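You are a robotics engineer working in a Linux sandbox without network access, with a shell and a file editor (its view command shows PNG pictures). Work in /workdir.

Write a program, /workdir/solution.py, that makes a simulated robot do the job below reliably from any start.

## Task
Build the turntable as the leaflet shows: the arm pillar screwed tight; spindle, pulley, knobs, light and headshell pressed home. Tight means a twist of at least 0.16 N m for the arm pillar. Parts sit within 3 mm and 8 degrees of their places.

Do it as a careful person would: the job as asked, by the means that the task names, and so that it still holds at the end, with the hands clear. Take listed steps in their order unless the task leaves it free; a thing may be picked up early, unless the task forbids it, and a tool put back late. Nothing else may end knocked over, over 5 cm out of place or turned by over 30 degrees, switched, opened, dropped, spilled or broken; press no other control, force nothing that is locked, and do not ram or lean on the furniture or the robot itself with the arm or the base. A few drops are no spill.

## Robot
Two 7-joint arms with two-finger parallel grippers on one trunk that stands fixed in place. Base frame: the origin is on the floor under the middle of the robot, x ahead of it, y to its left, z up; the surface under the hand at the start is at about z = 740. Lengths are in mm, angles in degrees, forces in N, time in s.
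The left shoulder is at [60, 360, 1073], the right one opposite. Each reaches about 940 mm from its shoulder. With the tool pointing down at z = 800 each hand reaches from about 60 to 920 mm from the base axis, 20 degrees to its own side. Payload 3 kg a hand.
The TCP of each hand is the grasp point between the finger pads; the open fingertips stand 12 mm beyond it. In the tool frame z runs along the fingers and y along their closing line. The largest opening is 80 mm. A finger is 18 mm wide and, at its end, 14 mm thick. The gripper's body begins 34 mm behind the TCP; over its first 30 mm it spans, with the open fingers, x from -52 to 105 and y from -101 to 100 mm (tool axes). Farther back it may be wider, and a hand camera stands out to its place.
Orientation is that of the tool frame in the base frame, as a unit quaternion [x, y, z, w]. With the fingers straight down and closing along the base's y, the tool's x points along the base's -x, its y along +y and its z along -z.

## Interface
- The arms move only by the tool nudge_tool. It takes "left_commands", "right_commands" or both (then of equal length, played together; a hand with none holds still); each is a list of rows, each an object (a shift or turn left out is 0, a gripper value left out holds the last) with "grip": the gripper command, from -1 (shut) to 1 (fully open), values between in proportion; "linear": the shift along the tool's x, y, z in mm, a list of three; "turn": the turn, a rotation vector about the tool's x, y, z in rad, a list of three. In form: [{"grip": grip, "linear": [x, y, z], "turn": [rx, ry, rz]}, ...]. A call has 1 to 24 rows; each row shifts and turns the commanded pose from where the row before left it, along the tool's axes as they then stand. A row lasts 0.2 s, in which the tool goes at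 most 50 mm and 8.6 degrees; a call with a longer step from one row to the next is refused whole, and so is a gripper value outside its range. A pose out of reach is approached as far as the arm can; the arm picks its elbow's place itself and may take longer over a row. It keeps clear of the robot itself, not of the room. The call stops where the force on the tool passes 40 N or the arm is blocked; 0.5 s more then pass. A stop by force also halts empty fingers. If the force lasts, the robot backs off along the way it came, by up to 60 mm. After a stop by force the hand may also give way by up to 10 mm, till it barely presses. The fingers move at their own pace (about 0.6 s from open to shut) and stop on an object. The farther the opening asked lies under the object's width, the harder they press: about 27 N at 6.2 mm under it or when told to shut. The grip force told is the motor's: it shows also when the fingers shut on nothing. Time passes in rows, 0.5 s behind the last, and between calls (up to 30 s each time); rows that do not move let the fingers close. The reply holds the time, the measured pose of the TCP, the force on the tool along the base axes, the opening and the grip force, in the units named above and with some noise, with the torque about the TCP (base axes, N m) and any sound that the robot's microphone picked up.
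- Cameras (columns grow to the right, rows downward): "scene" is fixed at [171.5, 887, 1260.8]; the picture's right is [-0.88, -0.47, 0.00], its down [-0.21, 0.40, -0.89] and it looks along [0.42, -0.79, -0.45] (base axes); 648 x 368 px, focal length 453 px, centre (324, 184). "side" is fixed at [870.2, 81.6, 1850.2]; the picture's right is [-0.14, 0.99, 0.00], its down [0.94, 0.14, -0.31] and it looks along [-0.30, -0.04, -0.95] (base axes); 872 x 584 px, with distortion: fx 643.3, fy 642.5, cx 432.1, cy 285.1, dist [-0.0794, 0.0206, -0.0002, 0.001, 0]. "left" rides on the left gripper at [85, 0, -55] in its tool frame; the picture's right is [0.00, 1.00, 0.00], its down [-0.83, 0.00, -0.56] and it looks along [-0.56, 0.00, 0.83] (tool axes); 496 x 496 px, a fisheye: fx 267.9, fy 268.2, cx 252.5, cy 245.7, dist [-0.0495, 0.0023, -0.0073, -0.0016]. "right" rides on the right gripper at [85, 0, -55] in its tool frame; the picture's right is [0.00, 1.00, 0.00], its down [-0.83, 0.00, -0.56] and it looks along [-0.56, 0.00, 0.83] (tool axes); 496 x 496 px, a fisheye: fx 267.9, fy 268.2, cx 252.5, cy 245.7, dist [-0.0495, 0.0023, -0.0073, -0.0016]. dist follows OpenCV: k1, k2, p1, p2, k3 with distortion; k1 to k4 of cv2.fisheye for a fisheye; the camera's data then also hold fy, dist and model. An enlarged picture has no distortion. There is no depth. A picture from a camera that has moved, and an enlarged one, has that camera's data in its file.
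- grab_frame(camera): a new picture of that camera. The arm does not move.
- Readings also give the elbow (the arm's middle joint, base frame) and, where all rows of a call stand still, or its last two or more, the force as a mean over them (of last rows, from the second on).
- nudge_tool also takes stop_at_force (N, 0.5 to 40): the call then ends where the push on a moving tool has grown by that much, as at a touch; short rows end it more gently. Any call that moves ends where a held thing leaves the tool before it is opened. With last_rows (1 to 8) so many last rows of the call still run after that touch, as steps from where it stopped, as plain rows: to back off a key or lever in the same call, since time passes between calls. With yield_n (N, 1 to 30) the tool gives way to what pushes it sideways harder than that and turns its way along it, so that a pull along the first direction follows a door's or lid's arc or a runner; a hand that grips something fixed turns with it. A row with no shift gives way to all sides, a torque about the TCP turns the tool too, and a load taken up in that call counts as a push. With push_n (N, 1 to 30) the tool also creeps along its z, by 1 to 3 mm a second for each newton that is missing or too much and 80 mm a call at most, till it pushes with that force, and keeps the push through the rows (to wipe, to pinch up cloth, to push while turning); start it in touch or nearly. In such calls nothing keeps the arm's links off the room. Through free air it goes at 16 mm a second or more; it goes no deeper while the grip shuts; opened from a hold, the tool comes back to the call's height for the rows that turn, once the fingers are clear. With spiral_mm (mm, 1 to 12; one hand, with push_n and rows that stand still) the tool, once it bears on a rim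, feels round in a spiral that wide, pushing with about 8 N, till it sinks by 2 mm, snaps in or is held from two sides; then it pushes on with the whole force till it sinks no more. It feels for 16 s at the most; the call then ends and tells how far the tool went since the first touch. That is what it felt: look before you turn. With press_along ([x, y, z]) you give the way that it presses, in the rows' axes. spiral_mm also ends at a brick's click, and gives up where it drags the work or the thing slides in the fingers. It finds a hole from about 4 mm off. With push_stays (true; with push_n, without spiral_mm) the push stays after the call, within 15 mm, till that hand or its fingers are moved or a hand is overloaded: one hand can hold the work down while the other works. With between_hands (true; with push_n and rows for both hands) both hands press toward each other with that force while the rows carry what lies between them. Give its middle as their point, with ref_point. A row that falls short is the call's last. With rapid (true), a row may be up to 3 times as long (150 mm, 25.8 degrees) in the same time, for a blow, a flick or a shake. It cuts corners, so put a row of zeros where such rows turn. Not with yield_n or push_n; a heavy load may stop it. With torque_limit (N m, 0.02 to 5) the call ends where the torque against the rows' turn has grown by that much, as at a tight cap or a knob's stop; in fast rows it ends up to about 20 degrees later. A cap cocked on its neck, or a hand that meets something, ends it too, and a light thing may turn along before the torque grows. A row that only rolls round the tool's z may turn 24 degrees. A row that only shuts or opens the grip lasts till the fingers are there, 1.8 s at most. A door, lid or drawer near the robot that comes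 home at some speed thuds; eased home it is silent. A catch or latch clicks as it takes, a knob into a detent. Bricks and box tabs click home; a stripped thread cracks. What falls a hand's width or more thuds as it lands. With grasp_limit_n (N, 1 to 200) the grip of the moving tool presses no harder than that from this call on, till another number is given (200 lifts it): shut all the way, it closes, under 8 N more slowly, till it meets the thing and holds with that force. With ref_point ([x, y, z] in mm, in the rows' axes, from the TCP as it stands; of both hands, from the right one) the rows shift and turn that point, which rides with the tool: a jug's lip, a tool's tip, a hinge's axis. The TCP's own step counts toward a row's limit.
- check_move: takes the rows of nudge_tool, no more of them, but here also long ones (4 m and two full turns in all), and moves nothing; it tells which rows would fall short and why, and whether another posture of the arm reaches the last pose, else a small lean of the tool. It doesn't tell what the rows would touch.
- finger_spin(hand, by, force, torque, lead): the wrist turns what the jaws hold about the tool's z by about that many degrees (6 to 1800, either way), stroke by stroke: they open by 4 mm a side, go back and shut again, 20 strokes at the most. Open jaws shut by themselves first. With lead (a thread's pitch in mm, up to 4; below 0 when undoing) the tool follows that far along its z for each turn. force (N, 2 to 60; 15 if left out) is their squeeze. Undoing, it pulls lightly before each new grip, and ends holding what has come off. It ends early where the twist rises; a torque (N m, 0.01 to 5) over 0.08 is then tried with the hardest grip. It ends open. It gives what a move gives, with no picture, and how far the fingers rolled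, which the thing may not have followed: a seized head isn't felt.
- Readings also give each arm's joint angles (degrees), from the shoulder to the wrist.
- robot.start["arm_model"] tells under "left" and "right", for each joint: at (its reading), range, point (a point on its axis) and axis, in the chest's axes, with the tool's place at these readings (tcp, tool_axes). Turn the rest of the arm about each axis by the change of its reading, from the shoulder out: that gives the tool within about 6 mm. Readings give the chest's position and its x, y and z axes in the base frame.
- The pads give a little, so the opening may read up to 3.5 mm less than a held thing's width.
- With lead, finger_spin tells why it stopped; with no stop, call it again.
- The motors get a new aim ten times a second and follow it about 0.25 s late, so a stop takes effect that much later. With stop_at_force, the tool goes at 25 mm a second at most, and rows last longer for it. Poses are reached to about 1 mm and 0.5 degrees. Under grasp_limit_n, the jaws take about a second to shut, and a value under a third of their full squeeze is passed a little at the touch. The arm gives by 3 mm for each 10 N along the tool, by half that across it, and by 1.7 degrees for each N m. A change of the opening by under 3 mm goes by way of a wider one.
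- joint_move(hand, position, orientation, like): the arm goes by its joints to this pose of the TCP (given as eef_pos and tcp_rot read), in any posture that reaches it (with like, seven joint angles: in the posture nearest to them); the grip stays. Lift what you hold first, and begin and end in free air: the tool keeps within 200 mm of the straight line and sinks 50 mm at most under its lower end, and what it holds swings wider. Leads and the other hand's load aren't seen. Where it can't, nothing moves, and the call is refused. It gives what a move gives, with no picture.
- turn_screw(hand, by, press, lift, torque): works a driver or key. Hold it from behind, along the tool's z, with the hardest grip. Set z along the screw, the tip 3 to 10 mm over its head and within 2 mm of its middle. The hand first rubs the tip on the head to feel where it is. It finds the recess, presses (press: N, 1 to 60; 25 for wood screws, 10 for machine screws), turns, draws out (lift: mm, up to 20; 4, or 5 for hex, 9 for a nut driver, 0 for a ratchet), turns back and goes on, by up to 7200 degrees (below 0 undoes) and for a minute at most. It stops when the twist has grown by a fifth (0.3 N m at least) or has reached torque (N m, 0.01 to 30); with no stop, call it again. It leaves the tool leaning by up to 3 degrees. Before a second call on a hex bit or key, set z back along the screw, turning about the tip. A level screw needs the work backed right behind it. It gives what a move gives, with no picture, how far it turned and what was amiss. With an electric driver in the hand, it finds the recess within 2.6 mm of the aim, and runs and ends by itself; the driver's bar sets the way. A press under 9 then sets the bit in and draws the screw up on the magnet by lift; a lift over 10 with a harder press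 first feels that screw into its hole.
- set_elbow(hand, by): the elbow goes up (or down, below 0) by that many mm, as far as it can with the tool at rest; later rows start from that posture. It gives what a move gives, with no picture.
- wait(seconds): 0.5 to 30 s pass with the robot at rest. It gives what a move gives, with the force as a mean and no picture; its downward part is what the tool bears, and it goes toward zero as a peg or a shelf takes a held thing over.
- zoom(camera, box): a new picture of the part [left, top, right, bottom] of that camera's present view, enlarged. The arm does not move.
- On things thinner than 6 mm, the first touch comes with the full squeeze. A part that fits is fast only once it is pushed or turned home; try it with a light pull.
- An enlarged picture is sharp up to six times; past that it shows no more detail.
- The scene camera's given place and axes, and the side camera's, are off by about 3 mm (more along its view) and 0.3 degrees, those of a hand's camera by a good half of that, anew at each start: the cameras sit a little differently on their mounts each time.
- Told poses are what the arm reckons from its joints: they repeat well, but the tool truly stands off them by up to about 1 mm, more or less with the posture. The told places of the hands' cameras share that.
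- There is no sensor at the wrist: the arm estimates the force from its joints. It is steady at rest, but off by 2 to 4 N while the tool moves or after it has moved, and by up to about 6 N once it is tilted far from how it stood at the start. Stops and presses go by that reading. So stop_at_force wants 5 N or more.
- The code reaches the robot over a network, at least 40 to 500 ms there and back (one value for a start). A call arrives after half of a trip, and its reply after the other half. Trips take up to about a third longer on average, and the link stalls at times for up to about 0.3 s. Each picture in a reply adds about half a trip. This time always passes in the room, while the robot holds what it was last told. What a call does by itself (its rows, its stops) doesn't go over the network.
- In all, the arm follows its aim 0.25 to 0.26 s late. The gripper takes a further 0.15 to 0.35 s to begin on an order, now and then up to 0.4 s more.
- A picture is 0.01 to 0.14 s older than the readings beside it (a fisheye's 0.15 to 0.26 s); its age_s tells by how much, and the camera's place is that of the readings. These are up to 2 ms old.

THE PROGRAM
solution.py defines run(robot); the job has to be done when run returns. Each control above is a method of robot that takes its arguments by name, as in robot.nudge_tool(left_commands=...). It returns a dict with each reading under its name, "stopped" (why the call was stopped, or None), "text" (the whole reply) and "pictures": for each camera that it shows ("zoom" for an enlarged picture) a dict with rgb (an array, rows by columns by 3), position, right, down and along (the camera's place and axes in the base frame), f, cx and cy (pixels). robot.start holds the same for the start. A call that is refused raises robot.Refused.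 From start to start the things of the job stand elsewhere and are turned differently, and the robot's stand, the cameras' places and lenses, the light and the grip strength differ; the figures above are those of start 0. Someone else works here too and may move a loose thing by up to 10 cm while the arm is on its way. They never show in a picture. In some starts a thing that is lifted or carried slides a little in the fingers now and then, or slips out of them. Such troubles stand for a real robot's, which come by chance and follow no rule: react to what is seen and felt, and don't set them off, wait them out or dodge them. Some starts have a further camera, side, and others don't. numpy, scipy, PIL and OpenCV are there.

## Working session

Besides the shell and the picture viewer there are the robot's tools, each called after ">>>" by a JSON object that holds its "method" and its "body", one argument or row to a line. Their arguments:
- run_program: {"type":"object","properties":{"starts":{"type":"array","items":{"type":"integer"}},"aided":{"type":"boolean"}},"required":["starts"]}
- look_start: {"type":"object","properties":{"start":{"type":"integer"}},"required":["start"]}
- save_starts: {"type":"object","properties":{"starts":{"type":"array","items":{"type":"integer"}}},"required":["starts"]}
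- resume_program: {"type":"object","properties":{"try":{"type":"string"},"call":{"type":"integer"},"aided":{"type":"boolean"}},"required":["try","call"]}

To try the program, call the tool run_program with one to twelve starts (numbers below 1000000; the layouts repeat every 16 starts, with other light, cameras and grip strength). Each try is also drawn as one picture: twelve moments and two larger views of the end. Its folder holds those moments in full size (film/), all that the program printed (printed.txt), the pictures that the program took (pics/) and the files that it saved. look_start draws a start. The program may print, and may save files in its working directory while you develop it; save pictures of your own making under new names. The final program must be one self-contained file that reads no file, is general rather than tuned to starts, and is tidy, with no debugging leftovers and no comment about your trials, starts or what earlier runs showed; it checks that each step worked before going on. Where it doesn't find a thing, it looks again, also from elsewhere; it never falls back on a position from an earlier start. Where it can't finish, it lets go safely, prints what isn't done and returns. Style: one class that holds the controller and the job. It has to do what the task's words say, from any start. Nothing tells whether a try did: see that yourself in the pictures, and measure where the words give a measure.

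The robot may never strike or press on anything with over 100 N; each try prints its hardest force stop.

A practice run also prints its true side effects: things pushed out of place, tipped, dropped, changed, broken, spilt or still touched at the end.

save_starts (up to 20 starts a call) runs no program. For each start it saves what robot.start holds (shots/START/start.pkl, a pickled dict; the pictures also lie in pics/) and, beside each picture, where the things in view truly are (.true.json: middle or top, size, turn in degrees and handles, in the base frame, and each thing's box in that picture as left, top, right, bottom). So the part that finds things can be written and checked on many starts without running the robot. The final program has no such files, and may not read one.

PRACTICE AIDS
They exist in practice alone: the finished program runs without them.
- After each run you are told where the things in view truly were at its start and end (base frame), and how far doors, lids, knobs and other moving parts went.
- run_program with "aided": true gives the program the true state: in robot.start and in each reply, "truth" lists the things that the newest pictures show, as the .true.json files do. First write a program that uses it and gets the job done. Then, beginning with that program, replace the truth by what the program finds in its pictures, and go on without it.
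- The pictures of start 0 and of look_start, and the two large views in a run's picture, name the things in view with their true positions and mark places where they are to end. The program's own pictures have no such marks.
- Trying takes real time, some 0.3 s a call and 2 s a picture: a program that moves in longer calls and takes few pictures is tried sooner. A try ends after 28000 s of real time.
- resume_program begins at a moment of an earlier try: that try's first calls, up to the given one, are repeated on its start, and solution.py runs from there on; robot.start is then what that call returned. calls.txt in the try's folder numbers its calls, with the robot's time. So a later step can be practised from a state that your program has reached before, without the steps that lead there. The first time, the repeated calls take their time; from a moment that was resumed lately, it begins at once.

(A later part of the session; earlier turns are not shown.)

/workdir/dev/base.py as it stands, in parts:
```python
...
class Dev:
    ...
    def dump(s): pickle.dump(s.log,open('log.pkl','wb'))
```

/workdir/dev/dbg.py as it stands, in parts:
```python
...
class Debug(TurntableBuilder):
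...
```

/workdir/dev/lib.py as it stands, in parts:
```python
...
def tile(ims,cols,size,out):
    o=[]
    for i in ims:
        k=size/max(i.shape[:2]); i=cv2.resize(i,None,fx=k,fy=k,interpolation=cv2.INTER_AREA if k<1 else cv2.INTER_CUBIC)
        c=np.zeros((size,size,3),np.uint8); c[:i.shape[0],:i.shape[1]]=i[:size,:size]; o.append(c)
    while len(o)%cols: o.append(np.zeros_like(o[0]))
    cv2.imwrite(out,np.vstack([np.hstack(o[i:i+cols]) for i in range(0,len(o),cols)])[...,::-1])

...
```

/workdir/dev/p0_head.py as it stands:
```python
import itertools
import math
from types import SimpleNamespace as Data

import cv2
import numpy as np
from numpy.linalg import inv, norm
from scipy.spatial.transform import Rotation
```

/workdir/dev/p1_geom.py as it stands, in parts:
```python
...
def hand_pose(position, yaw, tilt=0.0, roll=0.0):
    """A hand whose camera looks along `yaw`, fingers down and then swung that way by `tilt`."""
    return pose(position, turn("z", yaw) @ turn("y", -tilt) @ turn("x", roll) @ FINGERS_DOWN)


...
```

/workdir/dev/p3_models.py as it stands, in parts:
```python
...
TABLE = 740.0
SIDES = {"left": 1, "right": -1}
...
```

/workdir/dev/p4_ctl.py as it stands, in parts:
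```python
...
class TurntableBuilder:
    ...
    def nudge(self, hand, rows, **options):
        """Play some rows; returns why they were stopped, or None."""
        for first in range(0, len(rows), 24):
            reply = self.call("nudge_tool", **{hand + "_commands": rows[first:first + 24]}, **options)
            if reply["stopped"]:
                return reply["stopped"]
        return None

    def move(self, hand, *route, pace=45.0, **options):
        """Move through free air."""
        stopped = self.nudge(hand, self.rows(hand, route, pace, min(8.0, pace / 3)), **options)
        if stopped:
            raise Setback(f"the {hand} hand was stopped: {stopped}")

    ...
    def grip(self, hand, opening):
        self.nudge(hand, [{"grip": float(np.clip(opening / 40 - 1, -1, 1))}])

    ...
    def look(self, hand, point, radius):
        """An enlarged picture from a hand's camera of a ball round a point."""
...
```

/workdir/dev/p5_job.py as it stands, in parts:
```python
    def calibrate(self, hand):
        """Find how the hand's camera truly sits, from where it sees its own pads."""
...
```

```bash
cd /workdir && cat dev/dbg.py dev/t7.py build.sh; cat dev/lib.py | head -120
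```

```text
import pickle as _pickle
TRUE = {"turntable plinth": "plinth", "turntable parts holder": "holder"}
def true_pose(t):
    n = TRUE.get(t["name"], t["name"])
    if n not in SHAPES: return None, None
    x, y, _ = t["centre"]; z = t["foot_top_z"][0]
    yaw = t["yaw"] if n not in PARTS or PARTS[n].turns else 0
    if n == "plinth": z += 44
    if n == "holder": z += 20
    w = upright(x, y, z, yaw)
    if n == "tonearm": w = w @ pose((0, 30.5, 0))
    if n == "leaflet": w = w @ pose((0, -98, 0))
    return n, w
def r1(a, k=1): return np.round(np.asarray(a, float), k).tolist()

class Debug(TurntableBuilder):
    def __init__(s, robot):
        super().__init__(robot); s.n = 0; s.truth = {}; s.k = 0; s.take(robot.start)
    def take(s, r):
        for t in r.get("truth") or []:
            n, w = true_pose(t)
            if n: s.truth[n] = w
    def call(s, control, **a):
        r = super().call(control, **a); s.n += 1; s.take(r)
        if r.get("stopped") or r.get("heard"): print(f"   #{s.n} {control} stopped={r.get('stopped')} heard={r.get('heard')}")
        return r
    def fit(s, label, views, shape, start, spread, **o):
        w, share = super().fit(label, views, shape, start, spread, **o)
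        ref = o.get("prior", start); A = o.get("axes", np.eye(3))
        rot = Rotation.from_matrix(w[:3, :3] @ ref[:3, :3].T).as_rotvec(degrees=True) @ A
        s.k += 1
        print(f"   #{s.n} f{s.k} {label}: share {share:.2f} at {r1(w[:3,3])} yaw {yaw_of(w):.1f} d {r1((w[:3,3]-ref[:3,3])@A,2)} rot {r1(rot)}")
        v = views[-1]; im = (255 * (v.rgb / 255.) ** .7).astype(np.uint8)
        p, _ = outline(v, shape, w, o.get("spacing", 1.0) * 1.5, o.get("screens", ()))
        for u in project(v, apply(w, p)): cv2.circle(im, (int(u[0] * 8), int(u[1] * 8)), 8, (0, 255, 0), -1, cv2.LINE_AA, 3)
        cv2.putText(im, f"{s.k} {label} {share:.2f}", (4, 20), 0, .7, (255, 255, 0), 2)
        cv2.imwrite(f"f{s.k:03d}.jpg", im[..., ::-1], [cv2.IMWRITE_JPEG_QUALITY, 88])
        return w, share

def revive(robot):
    robot.start.setdefault('pictures', {})
    for h in SIDES: robot.start['pictures'][h] = robot.grab_frame(camera=h)['pictures'][h]
    robot.start.setdefault('arm_model', {h: {'point': [0, [60, 360 * SIDES[h], 0]]} for h in SIDES})
    robot.start.update({k: v for k, v in robot.wait(seconds=0.5).items() if k != 'pictures'})

FIRST = 11
def run(robot):
    robot.start.setdefault('pictures', {})
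    for h in SIDES: robot.start['pictures'][h] = robot.grab_frame(camera=h)['pictures'][h]
    robot.start.setdefault('arm_model', {h: {'point': [0, [60, 360 * SIDES[h], 0]]} for h in SIDES})
    robot.start.update({k: v for k, v in robot.wait(seconds=0.5).items() if k != 'pictures'})
    b = Debug(robot)
    for h in SIDES:
        b.calibrate(h); print(h, r1(b.camera_error[h], 2))
    for h in SIDES: b.look(h, (600, 0, 740), 2000)
    b.call("grab_frame", camera="side"); b.call("grab_frame", camera="scene")
    b.place = dict(b.truth); pl = b.place["plinth"]
    b.fitted = list(PARTS)[:FIRST]; b.set_plinth(pl)
    for name, part in list(PARTS.items())[FIRST:]:
        try:
            goal = b.place["plinth"] @ part.seat
            if name in b.truth and norm(b.truth[name][:2, 3] - b.place[name][:2, 3]) > 5: b.place[name] = b.truth[name]
            plan = b.plans(name, goal)[0]; h = plan.hand
            print("==", name, h, round(plan.cost, 1), r1(hand_angles(plan.source @ plan.grasp)), r1(hand_angles(plan.target @ plan.grasp)), "call", b.n)
            b.park("left" if h == "right" else "right")
            b.pick(name, plan); print("   width", b.opening(h), b.state[h + "_gripper_force"])
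            home = b.line_up(name, plan)
            print("   truth plinth", r1(b.truth["plinth"][:3, 3]), "held", r1(b.in_hand(h)[:3, 3]), r1(b.truth[name][:3, 3]))
            way = b.place["plinth"][:3, :3] @ part.way
            b.call("wait", seconds=0.5); f0 = b.force(h); print("   f0", f0)
            b.look(h, b.in_hand(h)[:3, 3], 35)
            left = lambda: (home[:3, 3] - b.tool(h)[:3, 3]) @ way
            line = []
            for i in range(45):
                step = 1.5 if part.entry < 20 or left() > part.entry - 4 or left() < 5 else 5.0
                st = b.nudge(h, b.rows(h, [shifted(b.tool(h), way * step)], 6, 8, False) + [{}, {}])
                f = b.force(h) - f0; line.append(f"{left():.1f}:{-f @ way:.0f}/{norm(f - (f @ way) * way):.0f}")
                if -f @ way > (14 if part.fit == "press" else 9) or left() < (-4 if name != "counterweight" else 0.8) or st: break
            print("   ", " ".join(line))
            b.look(h, b.in_hand(h)[:3, 3], 35)
            if 0:
                line = []
                while len(line) < 8:
                    b.nudge(h, b.rows(h, [shifted(b.tool(h), -way * 2)], 6, 8, False) + [{}, {}])
                    f = b.force(h) - f0; line.append(f"{left():.1f}:{-f @ way:.0f}")
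                    if f @ way > 5 or left() > 3: break
                print("    pull", " ".join(line))
                for i in range(10):
                    b.nudge(h, b.rows(h, [shifted(b.tool(h), way * 2)], 6, 8, False) + [{}, {}])
                    if -(b.force(h) - f0) @ way > 15: break
            if part.fit == "screw":
                b.slide(h, -way * 2)
                for i in range(3):
                    r = b.call("finger_spin", hand=h, by=1800, force=20, torque=0.24, lead=1.25)
                    print("    spin", round(left(), 1), {k: v for k, v in r.items() if not k.startswith(("left", "right", "chest")) and k not in ("text", "truth", "pictures")})
                    if r.get("stopped"): break
            else:
                b.slide(h, -way * max(0, -(b.force(h) - f0) @ way) * 0.2)
            b.grip(h, part.width + 10)
            b.held = None
            b.slide(h, UP * 50, 10)
            b.place[name] = b.place["plinth"] @ part.seat
            middle, radius = b.middle(name)
            v = b.look(h, middle, radius + 8)
            w, share = b.fit("seated " + name, [v], part.shape, b.place[name], (1, 1, 2, 1, 1, 1), screens=b.solids(name, "leaflet"))
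            print("    truth rel", r1(apply(inv(b.truth["plinth"] @ part.seat), b.truth[name][:3, 3])), "plinth", r1(b.truth["plinth"][:3, 3]))
            b.fitted.append(name)
        except Setback as e:
            print("SETBACK", e); break
    for h in SIDES: b.park(h)
#!/bin/bash
cd /workdir; cat dev/p0_head.py dev/p1_geom.py dev/p2_vis.py dev/p3_models.py dev/p4_ctl.py dev/p5_job.py "$@" > solution.py; python3 -c "
import solution"
import pickle,json,sys,os
for f in ('p0_head','p1_geom','p2_vis'): exec(open('/workdir/dev'+f'/{f}.py').read())
_al=unit(np.array([-85.,0,125])); MOUNT=np.array([[0,1,0],np.cross(_al,[0,1,0]),_al])
def mkview(c,off=(0,0,0),rot=(0,0,0),screens=()):
    ax=np.array([c['right'],c['down'],c['along']],float); R=ax.T@MOUNT
    u,_,vt=np.linalg.svd(R); R=u@vt
    tool=pose(np.array(c['position'])-R@[85,0,-55],R)
    ax=MOUNT@Rotation.from_rotvec(rot).as_matrix().T@R.T
    return Data(rgb=c['rgb'],eye=np.array(c['position'])+R@np.array(off,float),axes=ax,focal=c['f'],centre=np.array([c['cx'],c['cy']]),tensor=None,screens=moved(screens,tool),tool=tool,tag=c.get('tag',''),width=c.get('width',80),raw=c)
def loadpic(f):
    c=json.load(open(f+'.json')); c['rgb']=cv2.imread(f+'.png')[...,::-1].copy(); return c
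def draw(v,shape,where,spacing=1.0,k=1,gam=.7,screens=()):
    im=(255*(v.rgb/255.)**gam).astype(np.uint8)
    if k!=1: im=cv2.resize(im,None,fx=k,fy=k,interpolation=cv2.INTER_CUBIC)
    p,t=outline(v,shape,where,spacing,screens)
    for u in project(v,apply(where,p)):
        u=(u+.5)*k-.5; cv2.circle(im,(int(u[0]*8),int(u[1]*8)),8,(0,255,0),-1,cv2.LINE_AA,3)
    return im
def tile(ims,cols,size,out):
    o=[]
    for i in ims:
        k=size/max(i.shape[:2]); i=cv2.resize(i,None,fx=k,fy=k,interpolation=cv2.INTER_AREA if k<1 else cv2.INTER_CUBIC)
        c=np.zeros((size,size,3),np.uint8); c[:i.shape[0],:i.shape[1]]=i[:size,:size]; o.append(c)
    while len(o)%cols: o.append(np.zeros_like(o[0]))
    cv2.imwrite(out,np.vstack([np.hstack(o[i:i+cols]) for i in range(0,len(o),cols)])[...,::-1])

from scipy.spatial import cKDTree
def adjust(build,p0,sig,rounds=5,window=.5,spacing=.5,show=True):
    """build(params dict)-> list of (view,shape,where). Gauss-Newton with numeric derivatives."""
    names=list(p0); x=np.array([p0[k] for k in names],float); x0=x.copy(); sg=np.array([sig.get(k,sig['*']) for k in names],float)
    def allpts(v,sh,w):
        eye=apply(inv(w),v.eye); P,T=(np.vstack(a) for a in zip(*(solid_edges(s,eye,spacing) for s in sh)))
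        return P,T
    cache={}
    for it in range(rounds):
        items=build(dict(zip(names,x))); M=[]
        for i,(v,sh,w) in enumerate(items):
            key=id(v.rgb); v.tensor=cache.get(key)
            P,T=outline(v,sh,w,spacing); 
            if len(P)<5: M.append(None); continue
            px,n=edge_normals(v,apply(w,P),T@w[:3,:3].T); sc=v.focal/((apply(w,P)-v.eye)@v.axes[2]); wd=max(1.2,max(.2,window*.7**it)*np.median(sc))
            o,s=nearest_edges(v,px,n,wd); cache[key]=v.tensor
            M.append((P,px+n*o[:,None],n,sc,s/(1+(o/(.6*wd))**2)**2))
        def res(xx):
            out=[]
            for (v,sh,w),m in zip(build(dict(zip(names,xx))),M):
                if m is None: continue
                P,T=allpts(v,sh,w); j=cKDTree(P).query(m[0])[1]
                px,n=edge_normals(v,apply(w,P[j]),T[j]@w[:3,:3].T); n*=np.sign((n*m[2]).sum(1))[:,None]
                out.append(((m[1]-px)*n).sum(1)/m[3]*np.sqrt(m[4]*40/len(px))/.1)
            return np.concatenate(out)
        r=res(x); J=np.array([(res(x+np.eye(len(x))[k]*.01)-r)/.01 for k in range(len(x))]).T
        J[np.abs(J)>400]=0
        A=J.T@J+np.diag(1/sg**2); x=x-np.linalg.solve(A,J.T@r+(x-x0)/sg**2)
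    sd=np.sqrt(np.diag(inv(A)))
    if show: print(', '.join(f'{k}={a:.2f}({b:.2f})' for k,a,b in zip(names,x,sd) if not k.startswith('_')))
    return dict(zip(names,x))
def rectify(c,f=500,size=(700,400),centre=None):
    K=np.array([[c['f'],0,c['cx']],[0,c.get('fy',c['f']),c['cy']],[0,0,1]]); cx,cy=centre or (size[0]/2,size[1]/2)
    P=np.array([[f,0,cx],[0,f,cy],[0,0,1.]])
    m=cv2.fisheye.initUndistortRectifyMap(K,np.array(c['dist'],float),np.eye(3),P,size,cv2.CV_32FC1)
    return {**c,'rgb':cv2.remap(c['rgb'],m[0],m[1],cv2.INTER_CUBIC),'f':f,'cx':cx,'cy':cy}
def fingers(w):
    return [box((-9,9),sorted((s*w/2,s*(w/2+14.5))),(-6,12)) for s in(-1,1)]+[box((-11,11),sorted((s*(w/2+8),s*(w/2+27))),(-36,-6)) for s in(-1,1)]+[box((-22,32),(-101,101),(-100,-35))]
OFF=pickle.load(open('/workdir/dev/camoff.pkl','rb'))
def nudge(w,p,k): return shifted(w,[p[f'_{k}{a}'] for a in range(3)])@pose((0,0,0),Rotation.from_rotvec([p[f'_{k}{a}'] for a in range(3,6)],degrees=True).as_matrix())
```

```bash
cd /workdir && ls; ls pics | head -80; ls runs; ls shots/3 shots/3/pics; cat fm.py; cat dev/base.py | head -70
```

```text
build.sh
dev
fm.py
pics
runs
shots
solution.py
start0
truth16.pkl
leaf.png
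m1.png
m2.png
ov0.png
ov8.png
top.png
002_start0
003_start0
004_start0
005_start0
006_start0
007_start11
008_start6
009_start6
010_start3
011_start3
012_start3
013_start3
shots/3:
pics
start.pkl

shots/3/pics:
000_left.json
000_left.png
000_left.true.json
000_right.json
000_right.png
000_right.true.json
000_scene.json
000_scene.png
000_scene.true.json
000_side.json
000_side.png
000_side.true.json
import sys,cv2,glob,numpy as np
exec(open('/workdir/dev/lib.py').read())
d=glob.glob(f'/workdir/runs/{int(sys.argv[1]):03d}_*')[0]; cols=int(sys.argv[2]); size=int(sys.argv[3]); ims=[]
for a in sys.argv[4:]:
    if a[0]=='p':
        f=glob.glob(f'{d}/pics/{int(a[1:]):03d}_*.png')[0]; im=(255*(cv2.imread(f)[...,::-1]/255.)**.7).astype(np.uint8).copy(); cv2.putText(im,a,(4,20),0,.7,(255,255,0),2); ims.append(im)
    else:
        lo,hi=(a.split('-')*2)[:2] if '-' not in a else a.split('-')
        ims+=[cv2.imread(f'{d}/f{k:03d}.jpg')[...,::-1] for k in range(int(lo),int(hi)+1)]
tile(ims,cols,size,'/workdir/pics/m1.png')
import math, time, pickle
import numpy as np, cv2
from scipy.spatial.transform import Rotation as Rot
CAM=np.array([85.,0,-55]); ALONG=np.array([-.5625,0,.8268])
def down(yaw, tilt=0):
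    return Rot.from_euler('z',yaw,degrees=True).as_matrix()@Rot.from_euler('y',-tilt,degrees=True).as_matrix()@np.diag([-1.,1,-1])
class Dev:
    def __init__(s,robot):
        s.r=robot; s.last=robot.start; s.n=0; s.t0=time.time(); s.log=[]
        s.truth={t['name']:t for t in robot.start.get('truth',[])}
        s.cmd={h:s.pose(h) for h in('left','right')}
    def call(s,name,**k):
        r=getattr(s.r,name)(**k); s.n+=1
        if 'left_eef_pos' in r: s.last=r
        if r.get('stopped'): print('  stopped',name,r['stopped'])
        for t in r.get('truth',[]) or []: s.truth[t['name']]=t
        return r
    def extra(s,r):
        return {k:v for k,v in r.items() if not k.startswith(('stop','left_','right_','chest','left j','right j')) and k not in('text','truth','pictures','stopped','time')}
    def pose(s,h):
        return np.array(s.last[h+'_eef_pos'],float), Rot.from_quat(s.last[h+'_tcp_rot']).as_matrix()
    def rows(s,h,p,R,step=45,ang=8):
        p0,R0=s.cmd[h]; rv=Rot.from_matrix(R0.T@R).as_rotvec()
        n=max(1,math.ceil(np.linalg.norm(p-p0)/step),math.ceil(np.degrees(np.linalg.norm(rv))/ang))
        out=[]
        for i in range(n):
            Ri=R0@Rot.from_rotvec(rv*i/n).as_matrix()
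            out.append({'linear':list(map(float,Ri.T@(p-p0)/n)),'turn':list(map(float,rv/n))})
        return out
    def show(s,h,tag,r=None):
        q,Q=s.pose(h)
        print(f'{s.n} {tag}',h,q,'F',s.last[h+'_ft_force'],'M',s.last[h+'_moment'],'w',s.last[h+'_grip_width'],s.last[h+'_gripper_force'],s.extra(r) if r else '')
    def move(s,h,p,R=None,grip=None,step=45,quiet=False,**k):
        p=np.array(p,float)
        if R is None: R=s.cmd[h][1]
        rows=s.rows(h,p,R,step)
        if grip is not None: rows[0]['grip']=grip
        for i in range(0,len(rows),24):
            r=s.call('nudge_tool',**{h+'_commands':rows[i:i+24]},**k)
        q,Q=s.pose(h); ang=np.degrees(Rot.from_matrix(Q.T@R).magnitude())
        s.cmd[h]=(p,R) if np.linalg.norm(q-p)<2 and ang<1.5 and not r.get('stopped') else (q,Q if ang>1.5 else R)
        if not quiet: print(f'{s.n} move',h,np.round(p,1),'err',np.round(q-p,1),round(ang,2),'F',s.last[h+'_ft_force'],'w',s.last[h+'_grip_width'],np.round(s.last[h+'_joint angles']),s.extra(r) or '')
        return r
    def view(s,h,tgt,yaw,dist,tilt=0):
        R=down(yaw,tilt); p=np.array(tgt,float)-R@(ALONG*dist+CAM)
        return p,R
    def zoom(s,h,half=60,c=(252.5,245.7)):
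        return s.call('zoom',camera=h,box=[int(c[0]-half),int(c[1]-half),int(c[0]+half),int(c[1]+half)])
    def snap(s,h,P,rad,tag=''):
        p,R=s.pose(h); d=R.T@(np.array(P,float)-p)-CAM
        x,y,z=d[1],d@[-.8268,0,-.5625],d@ALONG
        th=math.atan2(math.hypot(x,y),z); k=268*th*(1-.0495*th*th)/max(math.hypot(x,y),1e-9)
        u,v=252.5+k*x,245.7+k*y; half=max(30,268*rad/np.linalg.norm(d))
        r=s.call('zoom',camera=h,box=[max(0,int(u-half)),max(0,int(v-half)),min(496,int(u+half)),min(496,int(v+half))])
        pic=dict(r['pictures']['zoom']); pic.update(tag=tag,hand=h,tcp=p,R=R,width=s.last[h+'_grip_width'],joints=s.last[h+'_joint angles'])
        s.log.append(pic); return pic
    def dump(s): pickle.dump(s.log,open('log.pkl','wb'))
```

View /workdir/start0/pics/000_side.png

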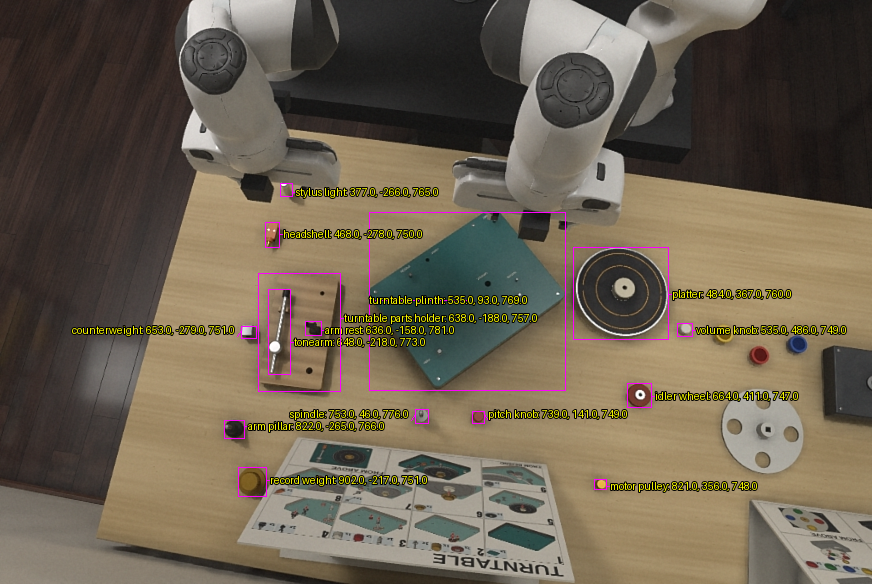

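View /workdir/pics/leaf.png

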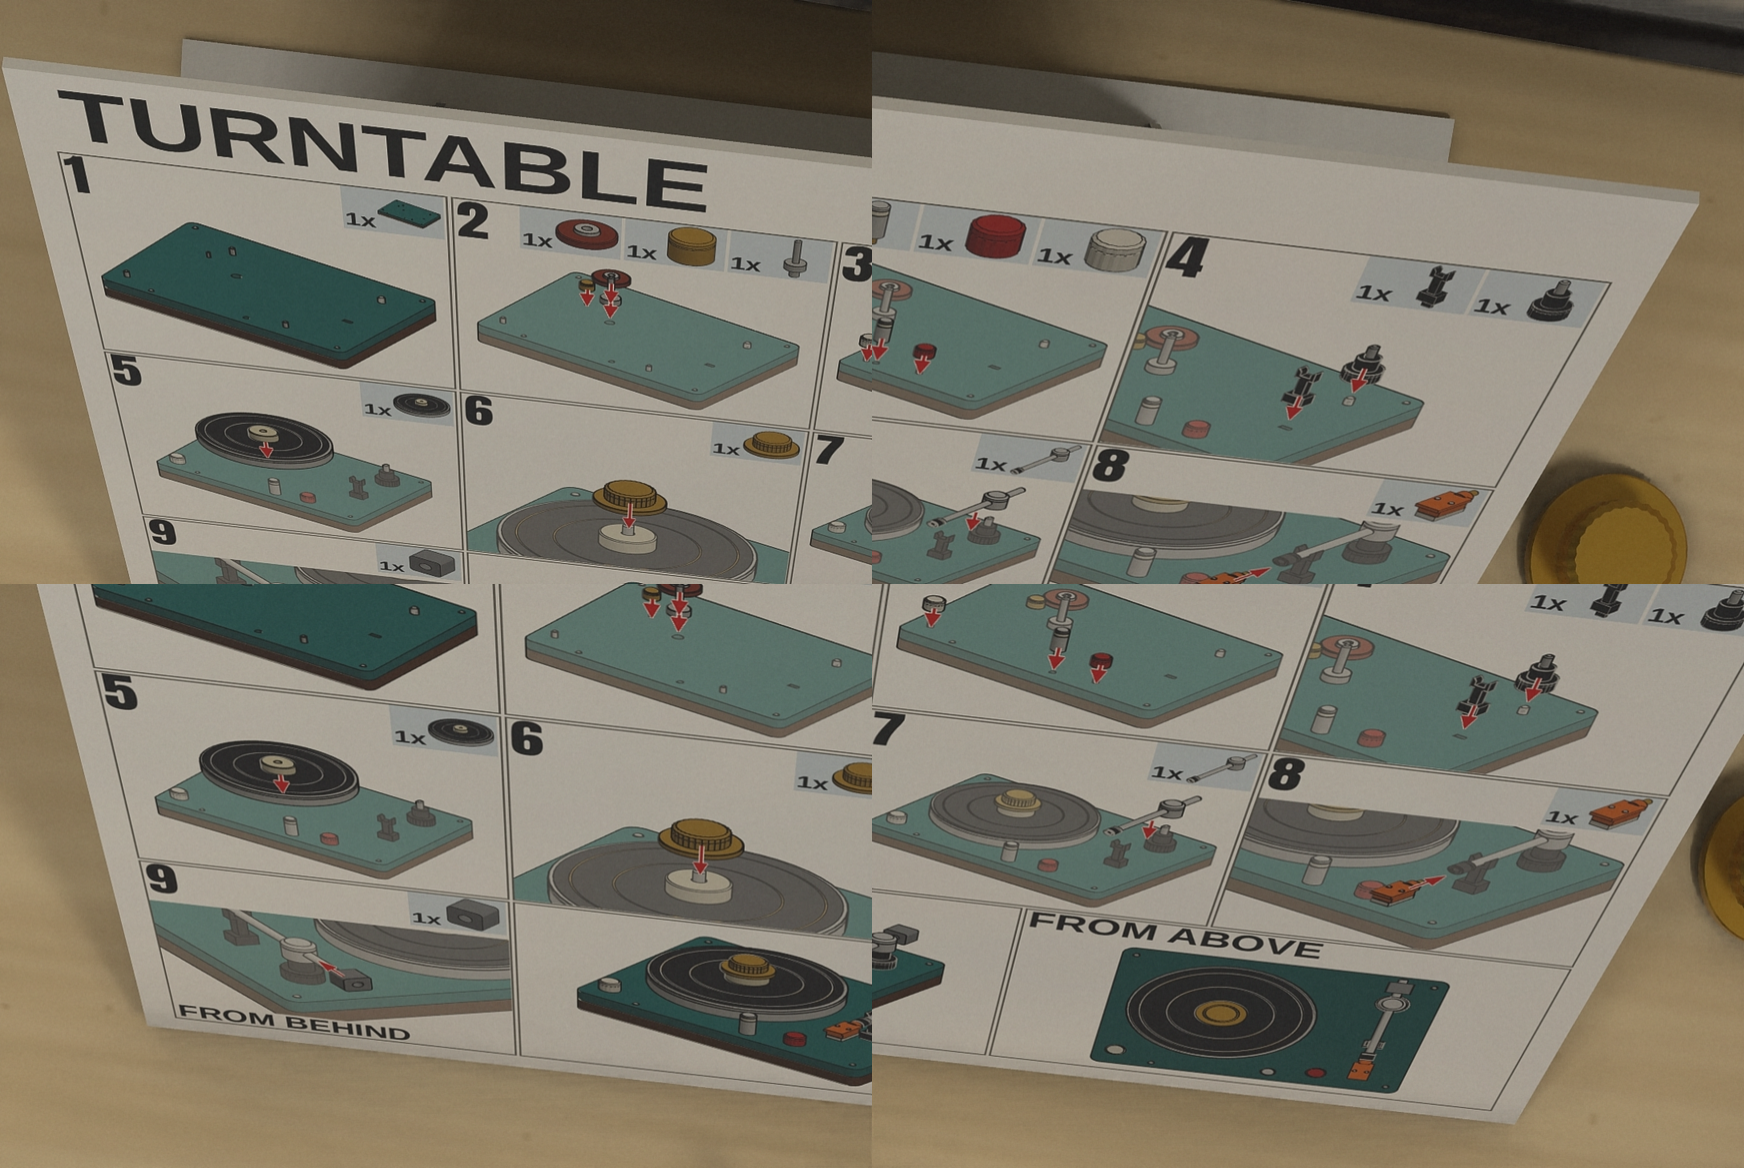

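```bash
cd /workdir && python3 -c "
exec(open('dev/lib.py').read())
ims=[cv2.imread(f'shots/{s}/pics/000_left.png')[...,::-1] for s in range(16)]
tile(ims,4,400,'pics/m1.png')
import os
print([os.path.exists(f'shots/{s}/pics/000_side.png') for s in range(16)])
"
```

```text
[True, True, True, True, True, True, True, True, True, True, True, True, True, True, True, True]
```

View /workdir/pics/m1.png

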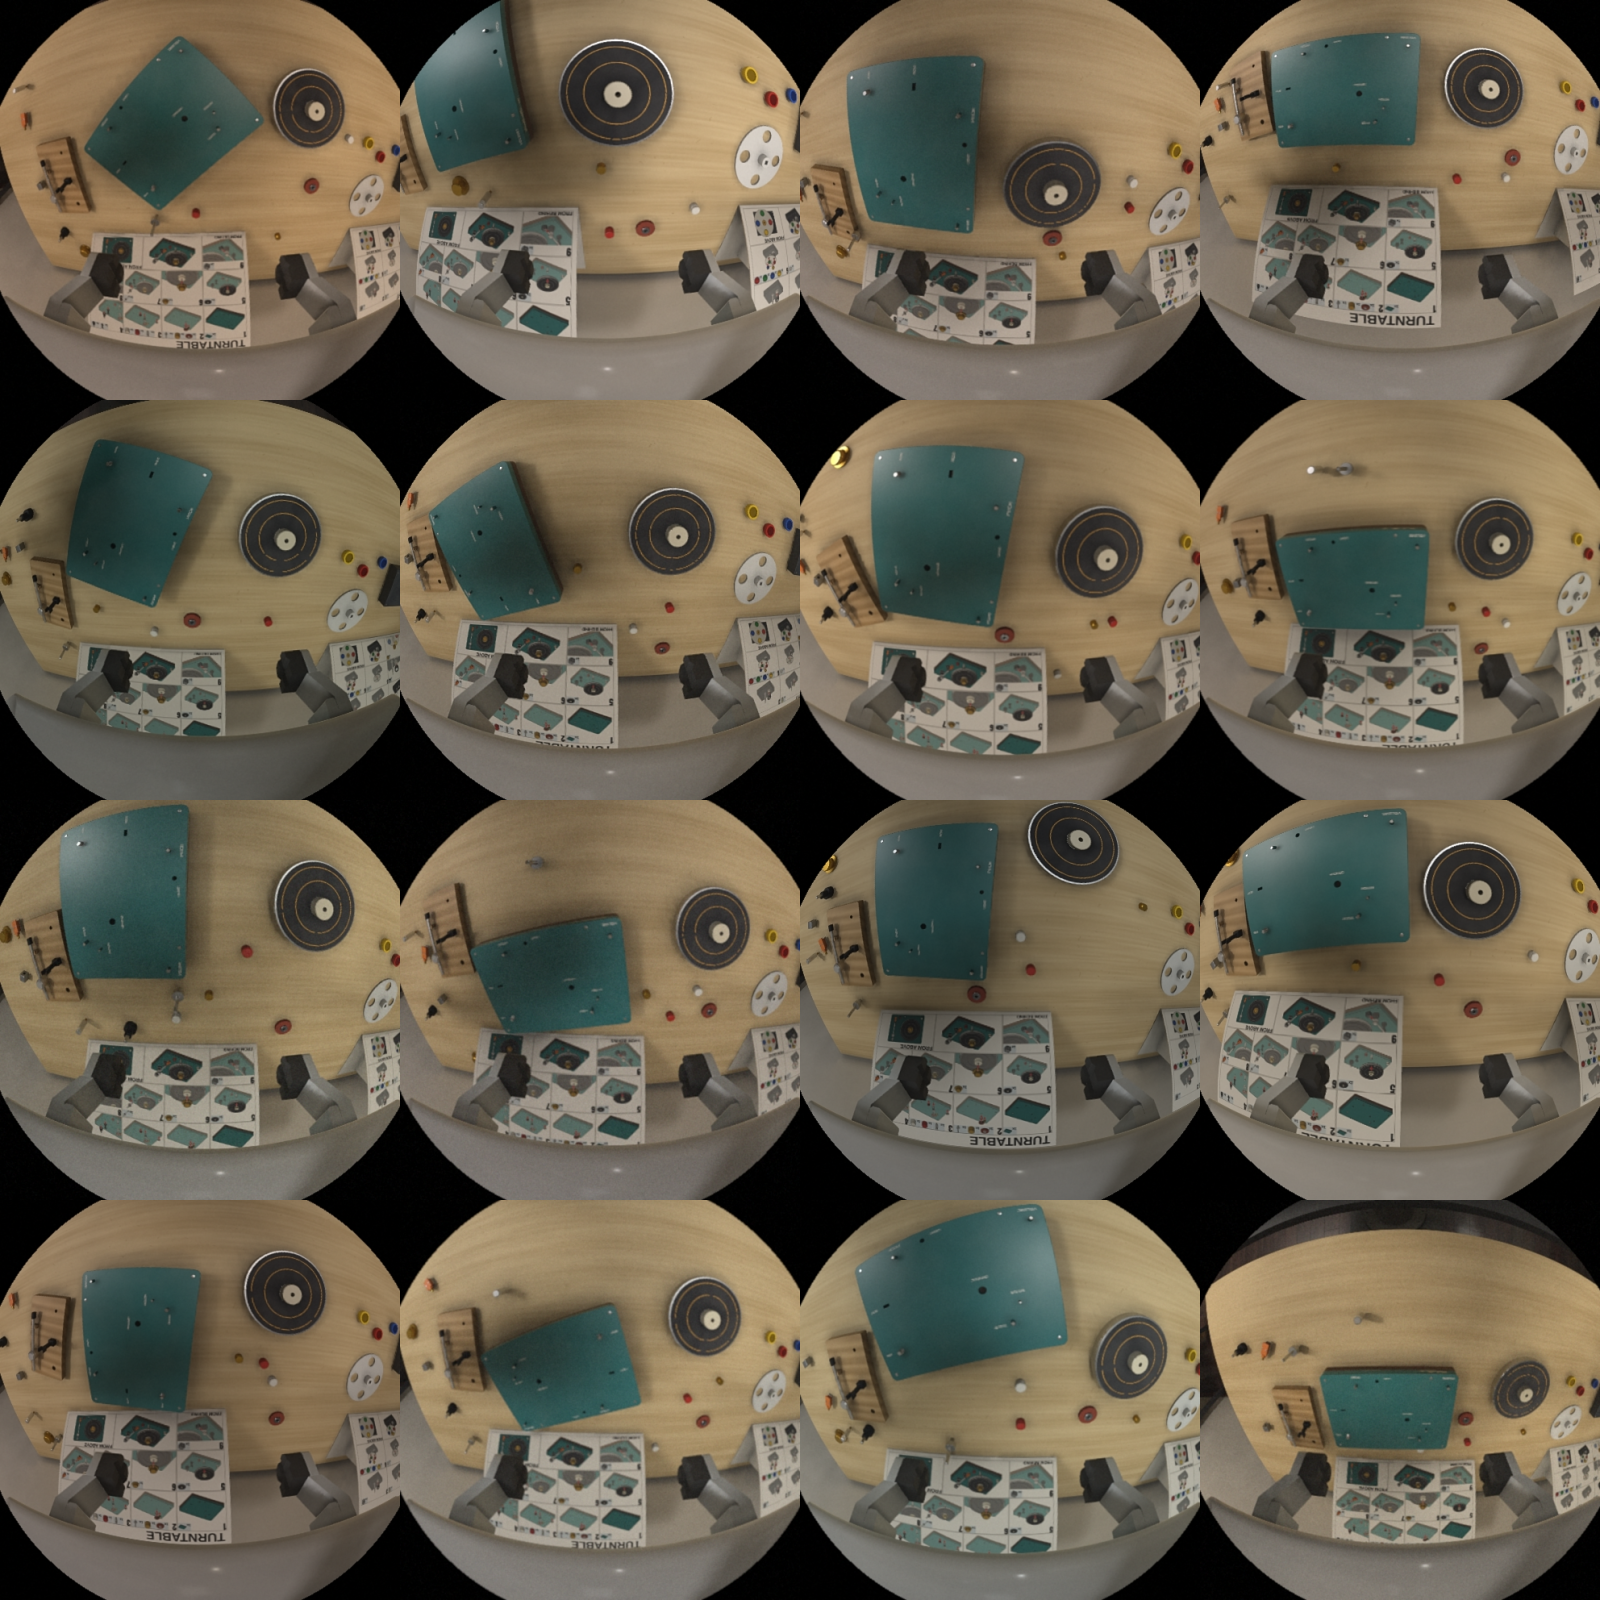

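```bash
cd /workdir && cat > dev/t9.py <<'EOF'

def run(robot):
    b = Debug(robot); views = []
    for h in SIDES:
        b.calibrate(h); b.grip(h, 80)
    for h in SIDES:
        s = SIDES[h]
        b.move(h, hand_pose((430, 430 * s, 1040), 0))
    for h in SIDES:
        s = SIDES[h]
        for x, y in ((700, 420), (680, 130), (420, 130), (430, 430)):
            b.move(h, hand_pose((x, y * s, 1040), 0))
            b.nudge(h, [{}])
            for dx, dy in itertools.product((-75, 145), (-115, 115)):
                views.append(b.look(h, (x + dx, y * s + dy, TABLE), 165))
    _pickle.dump(([{k: v for k, v in vars(v).items() if k != 'screens'} for v in views], b.truth), open("survey.pkl", "wb"))
EOF
./build.sh dev/dbg.py dev/t9.py
```

```text
(no output)
```

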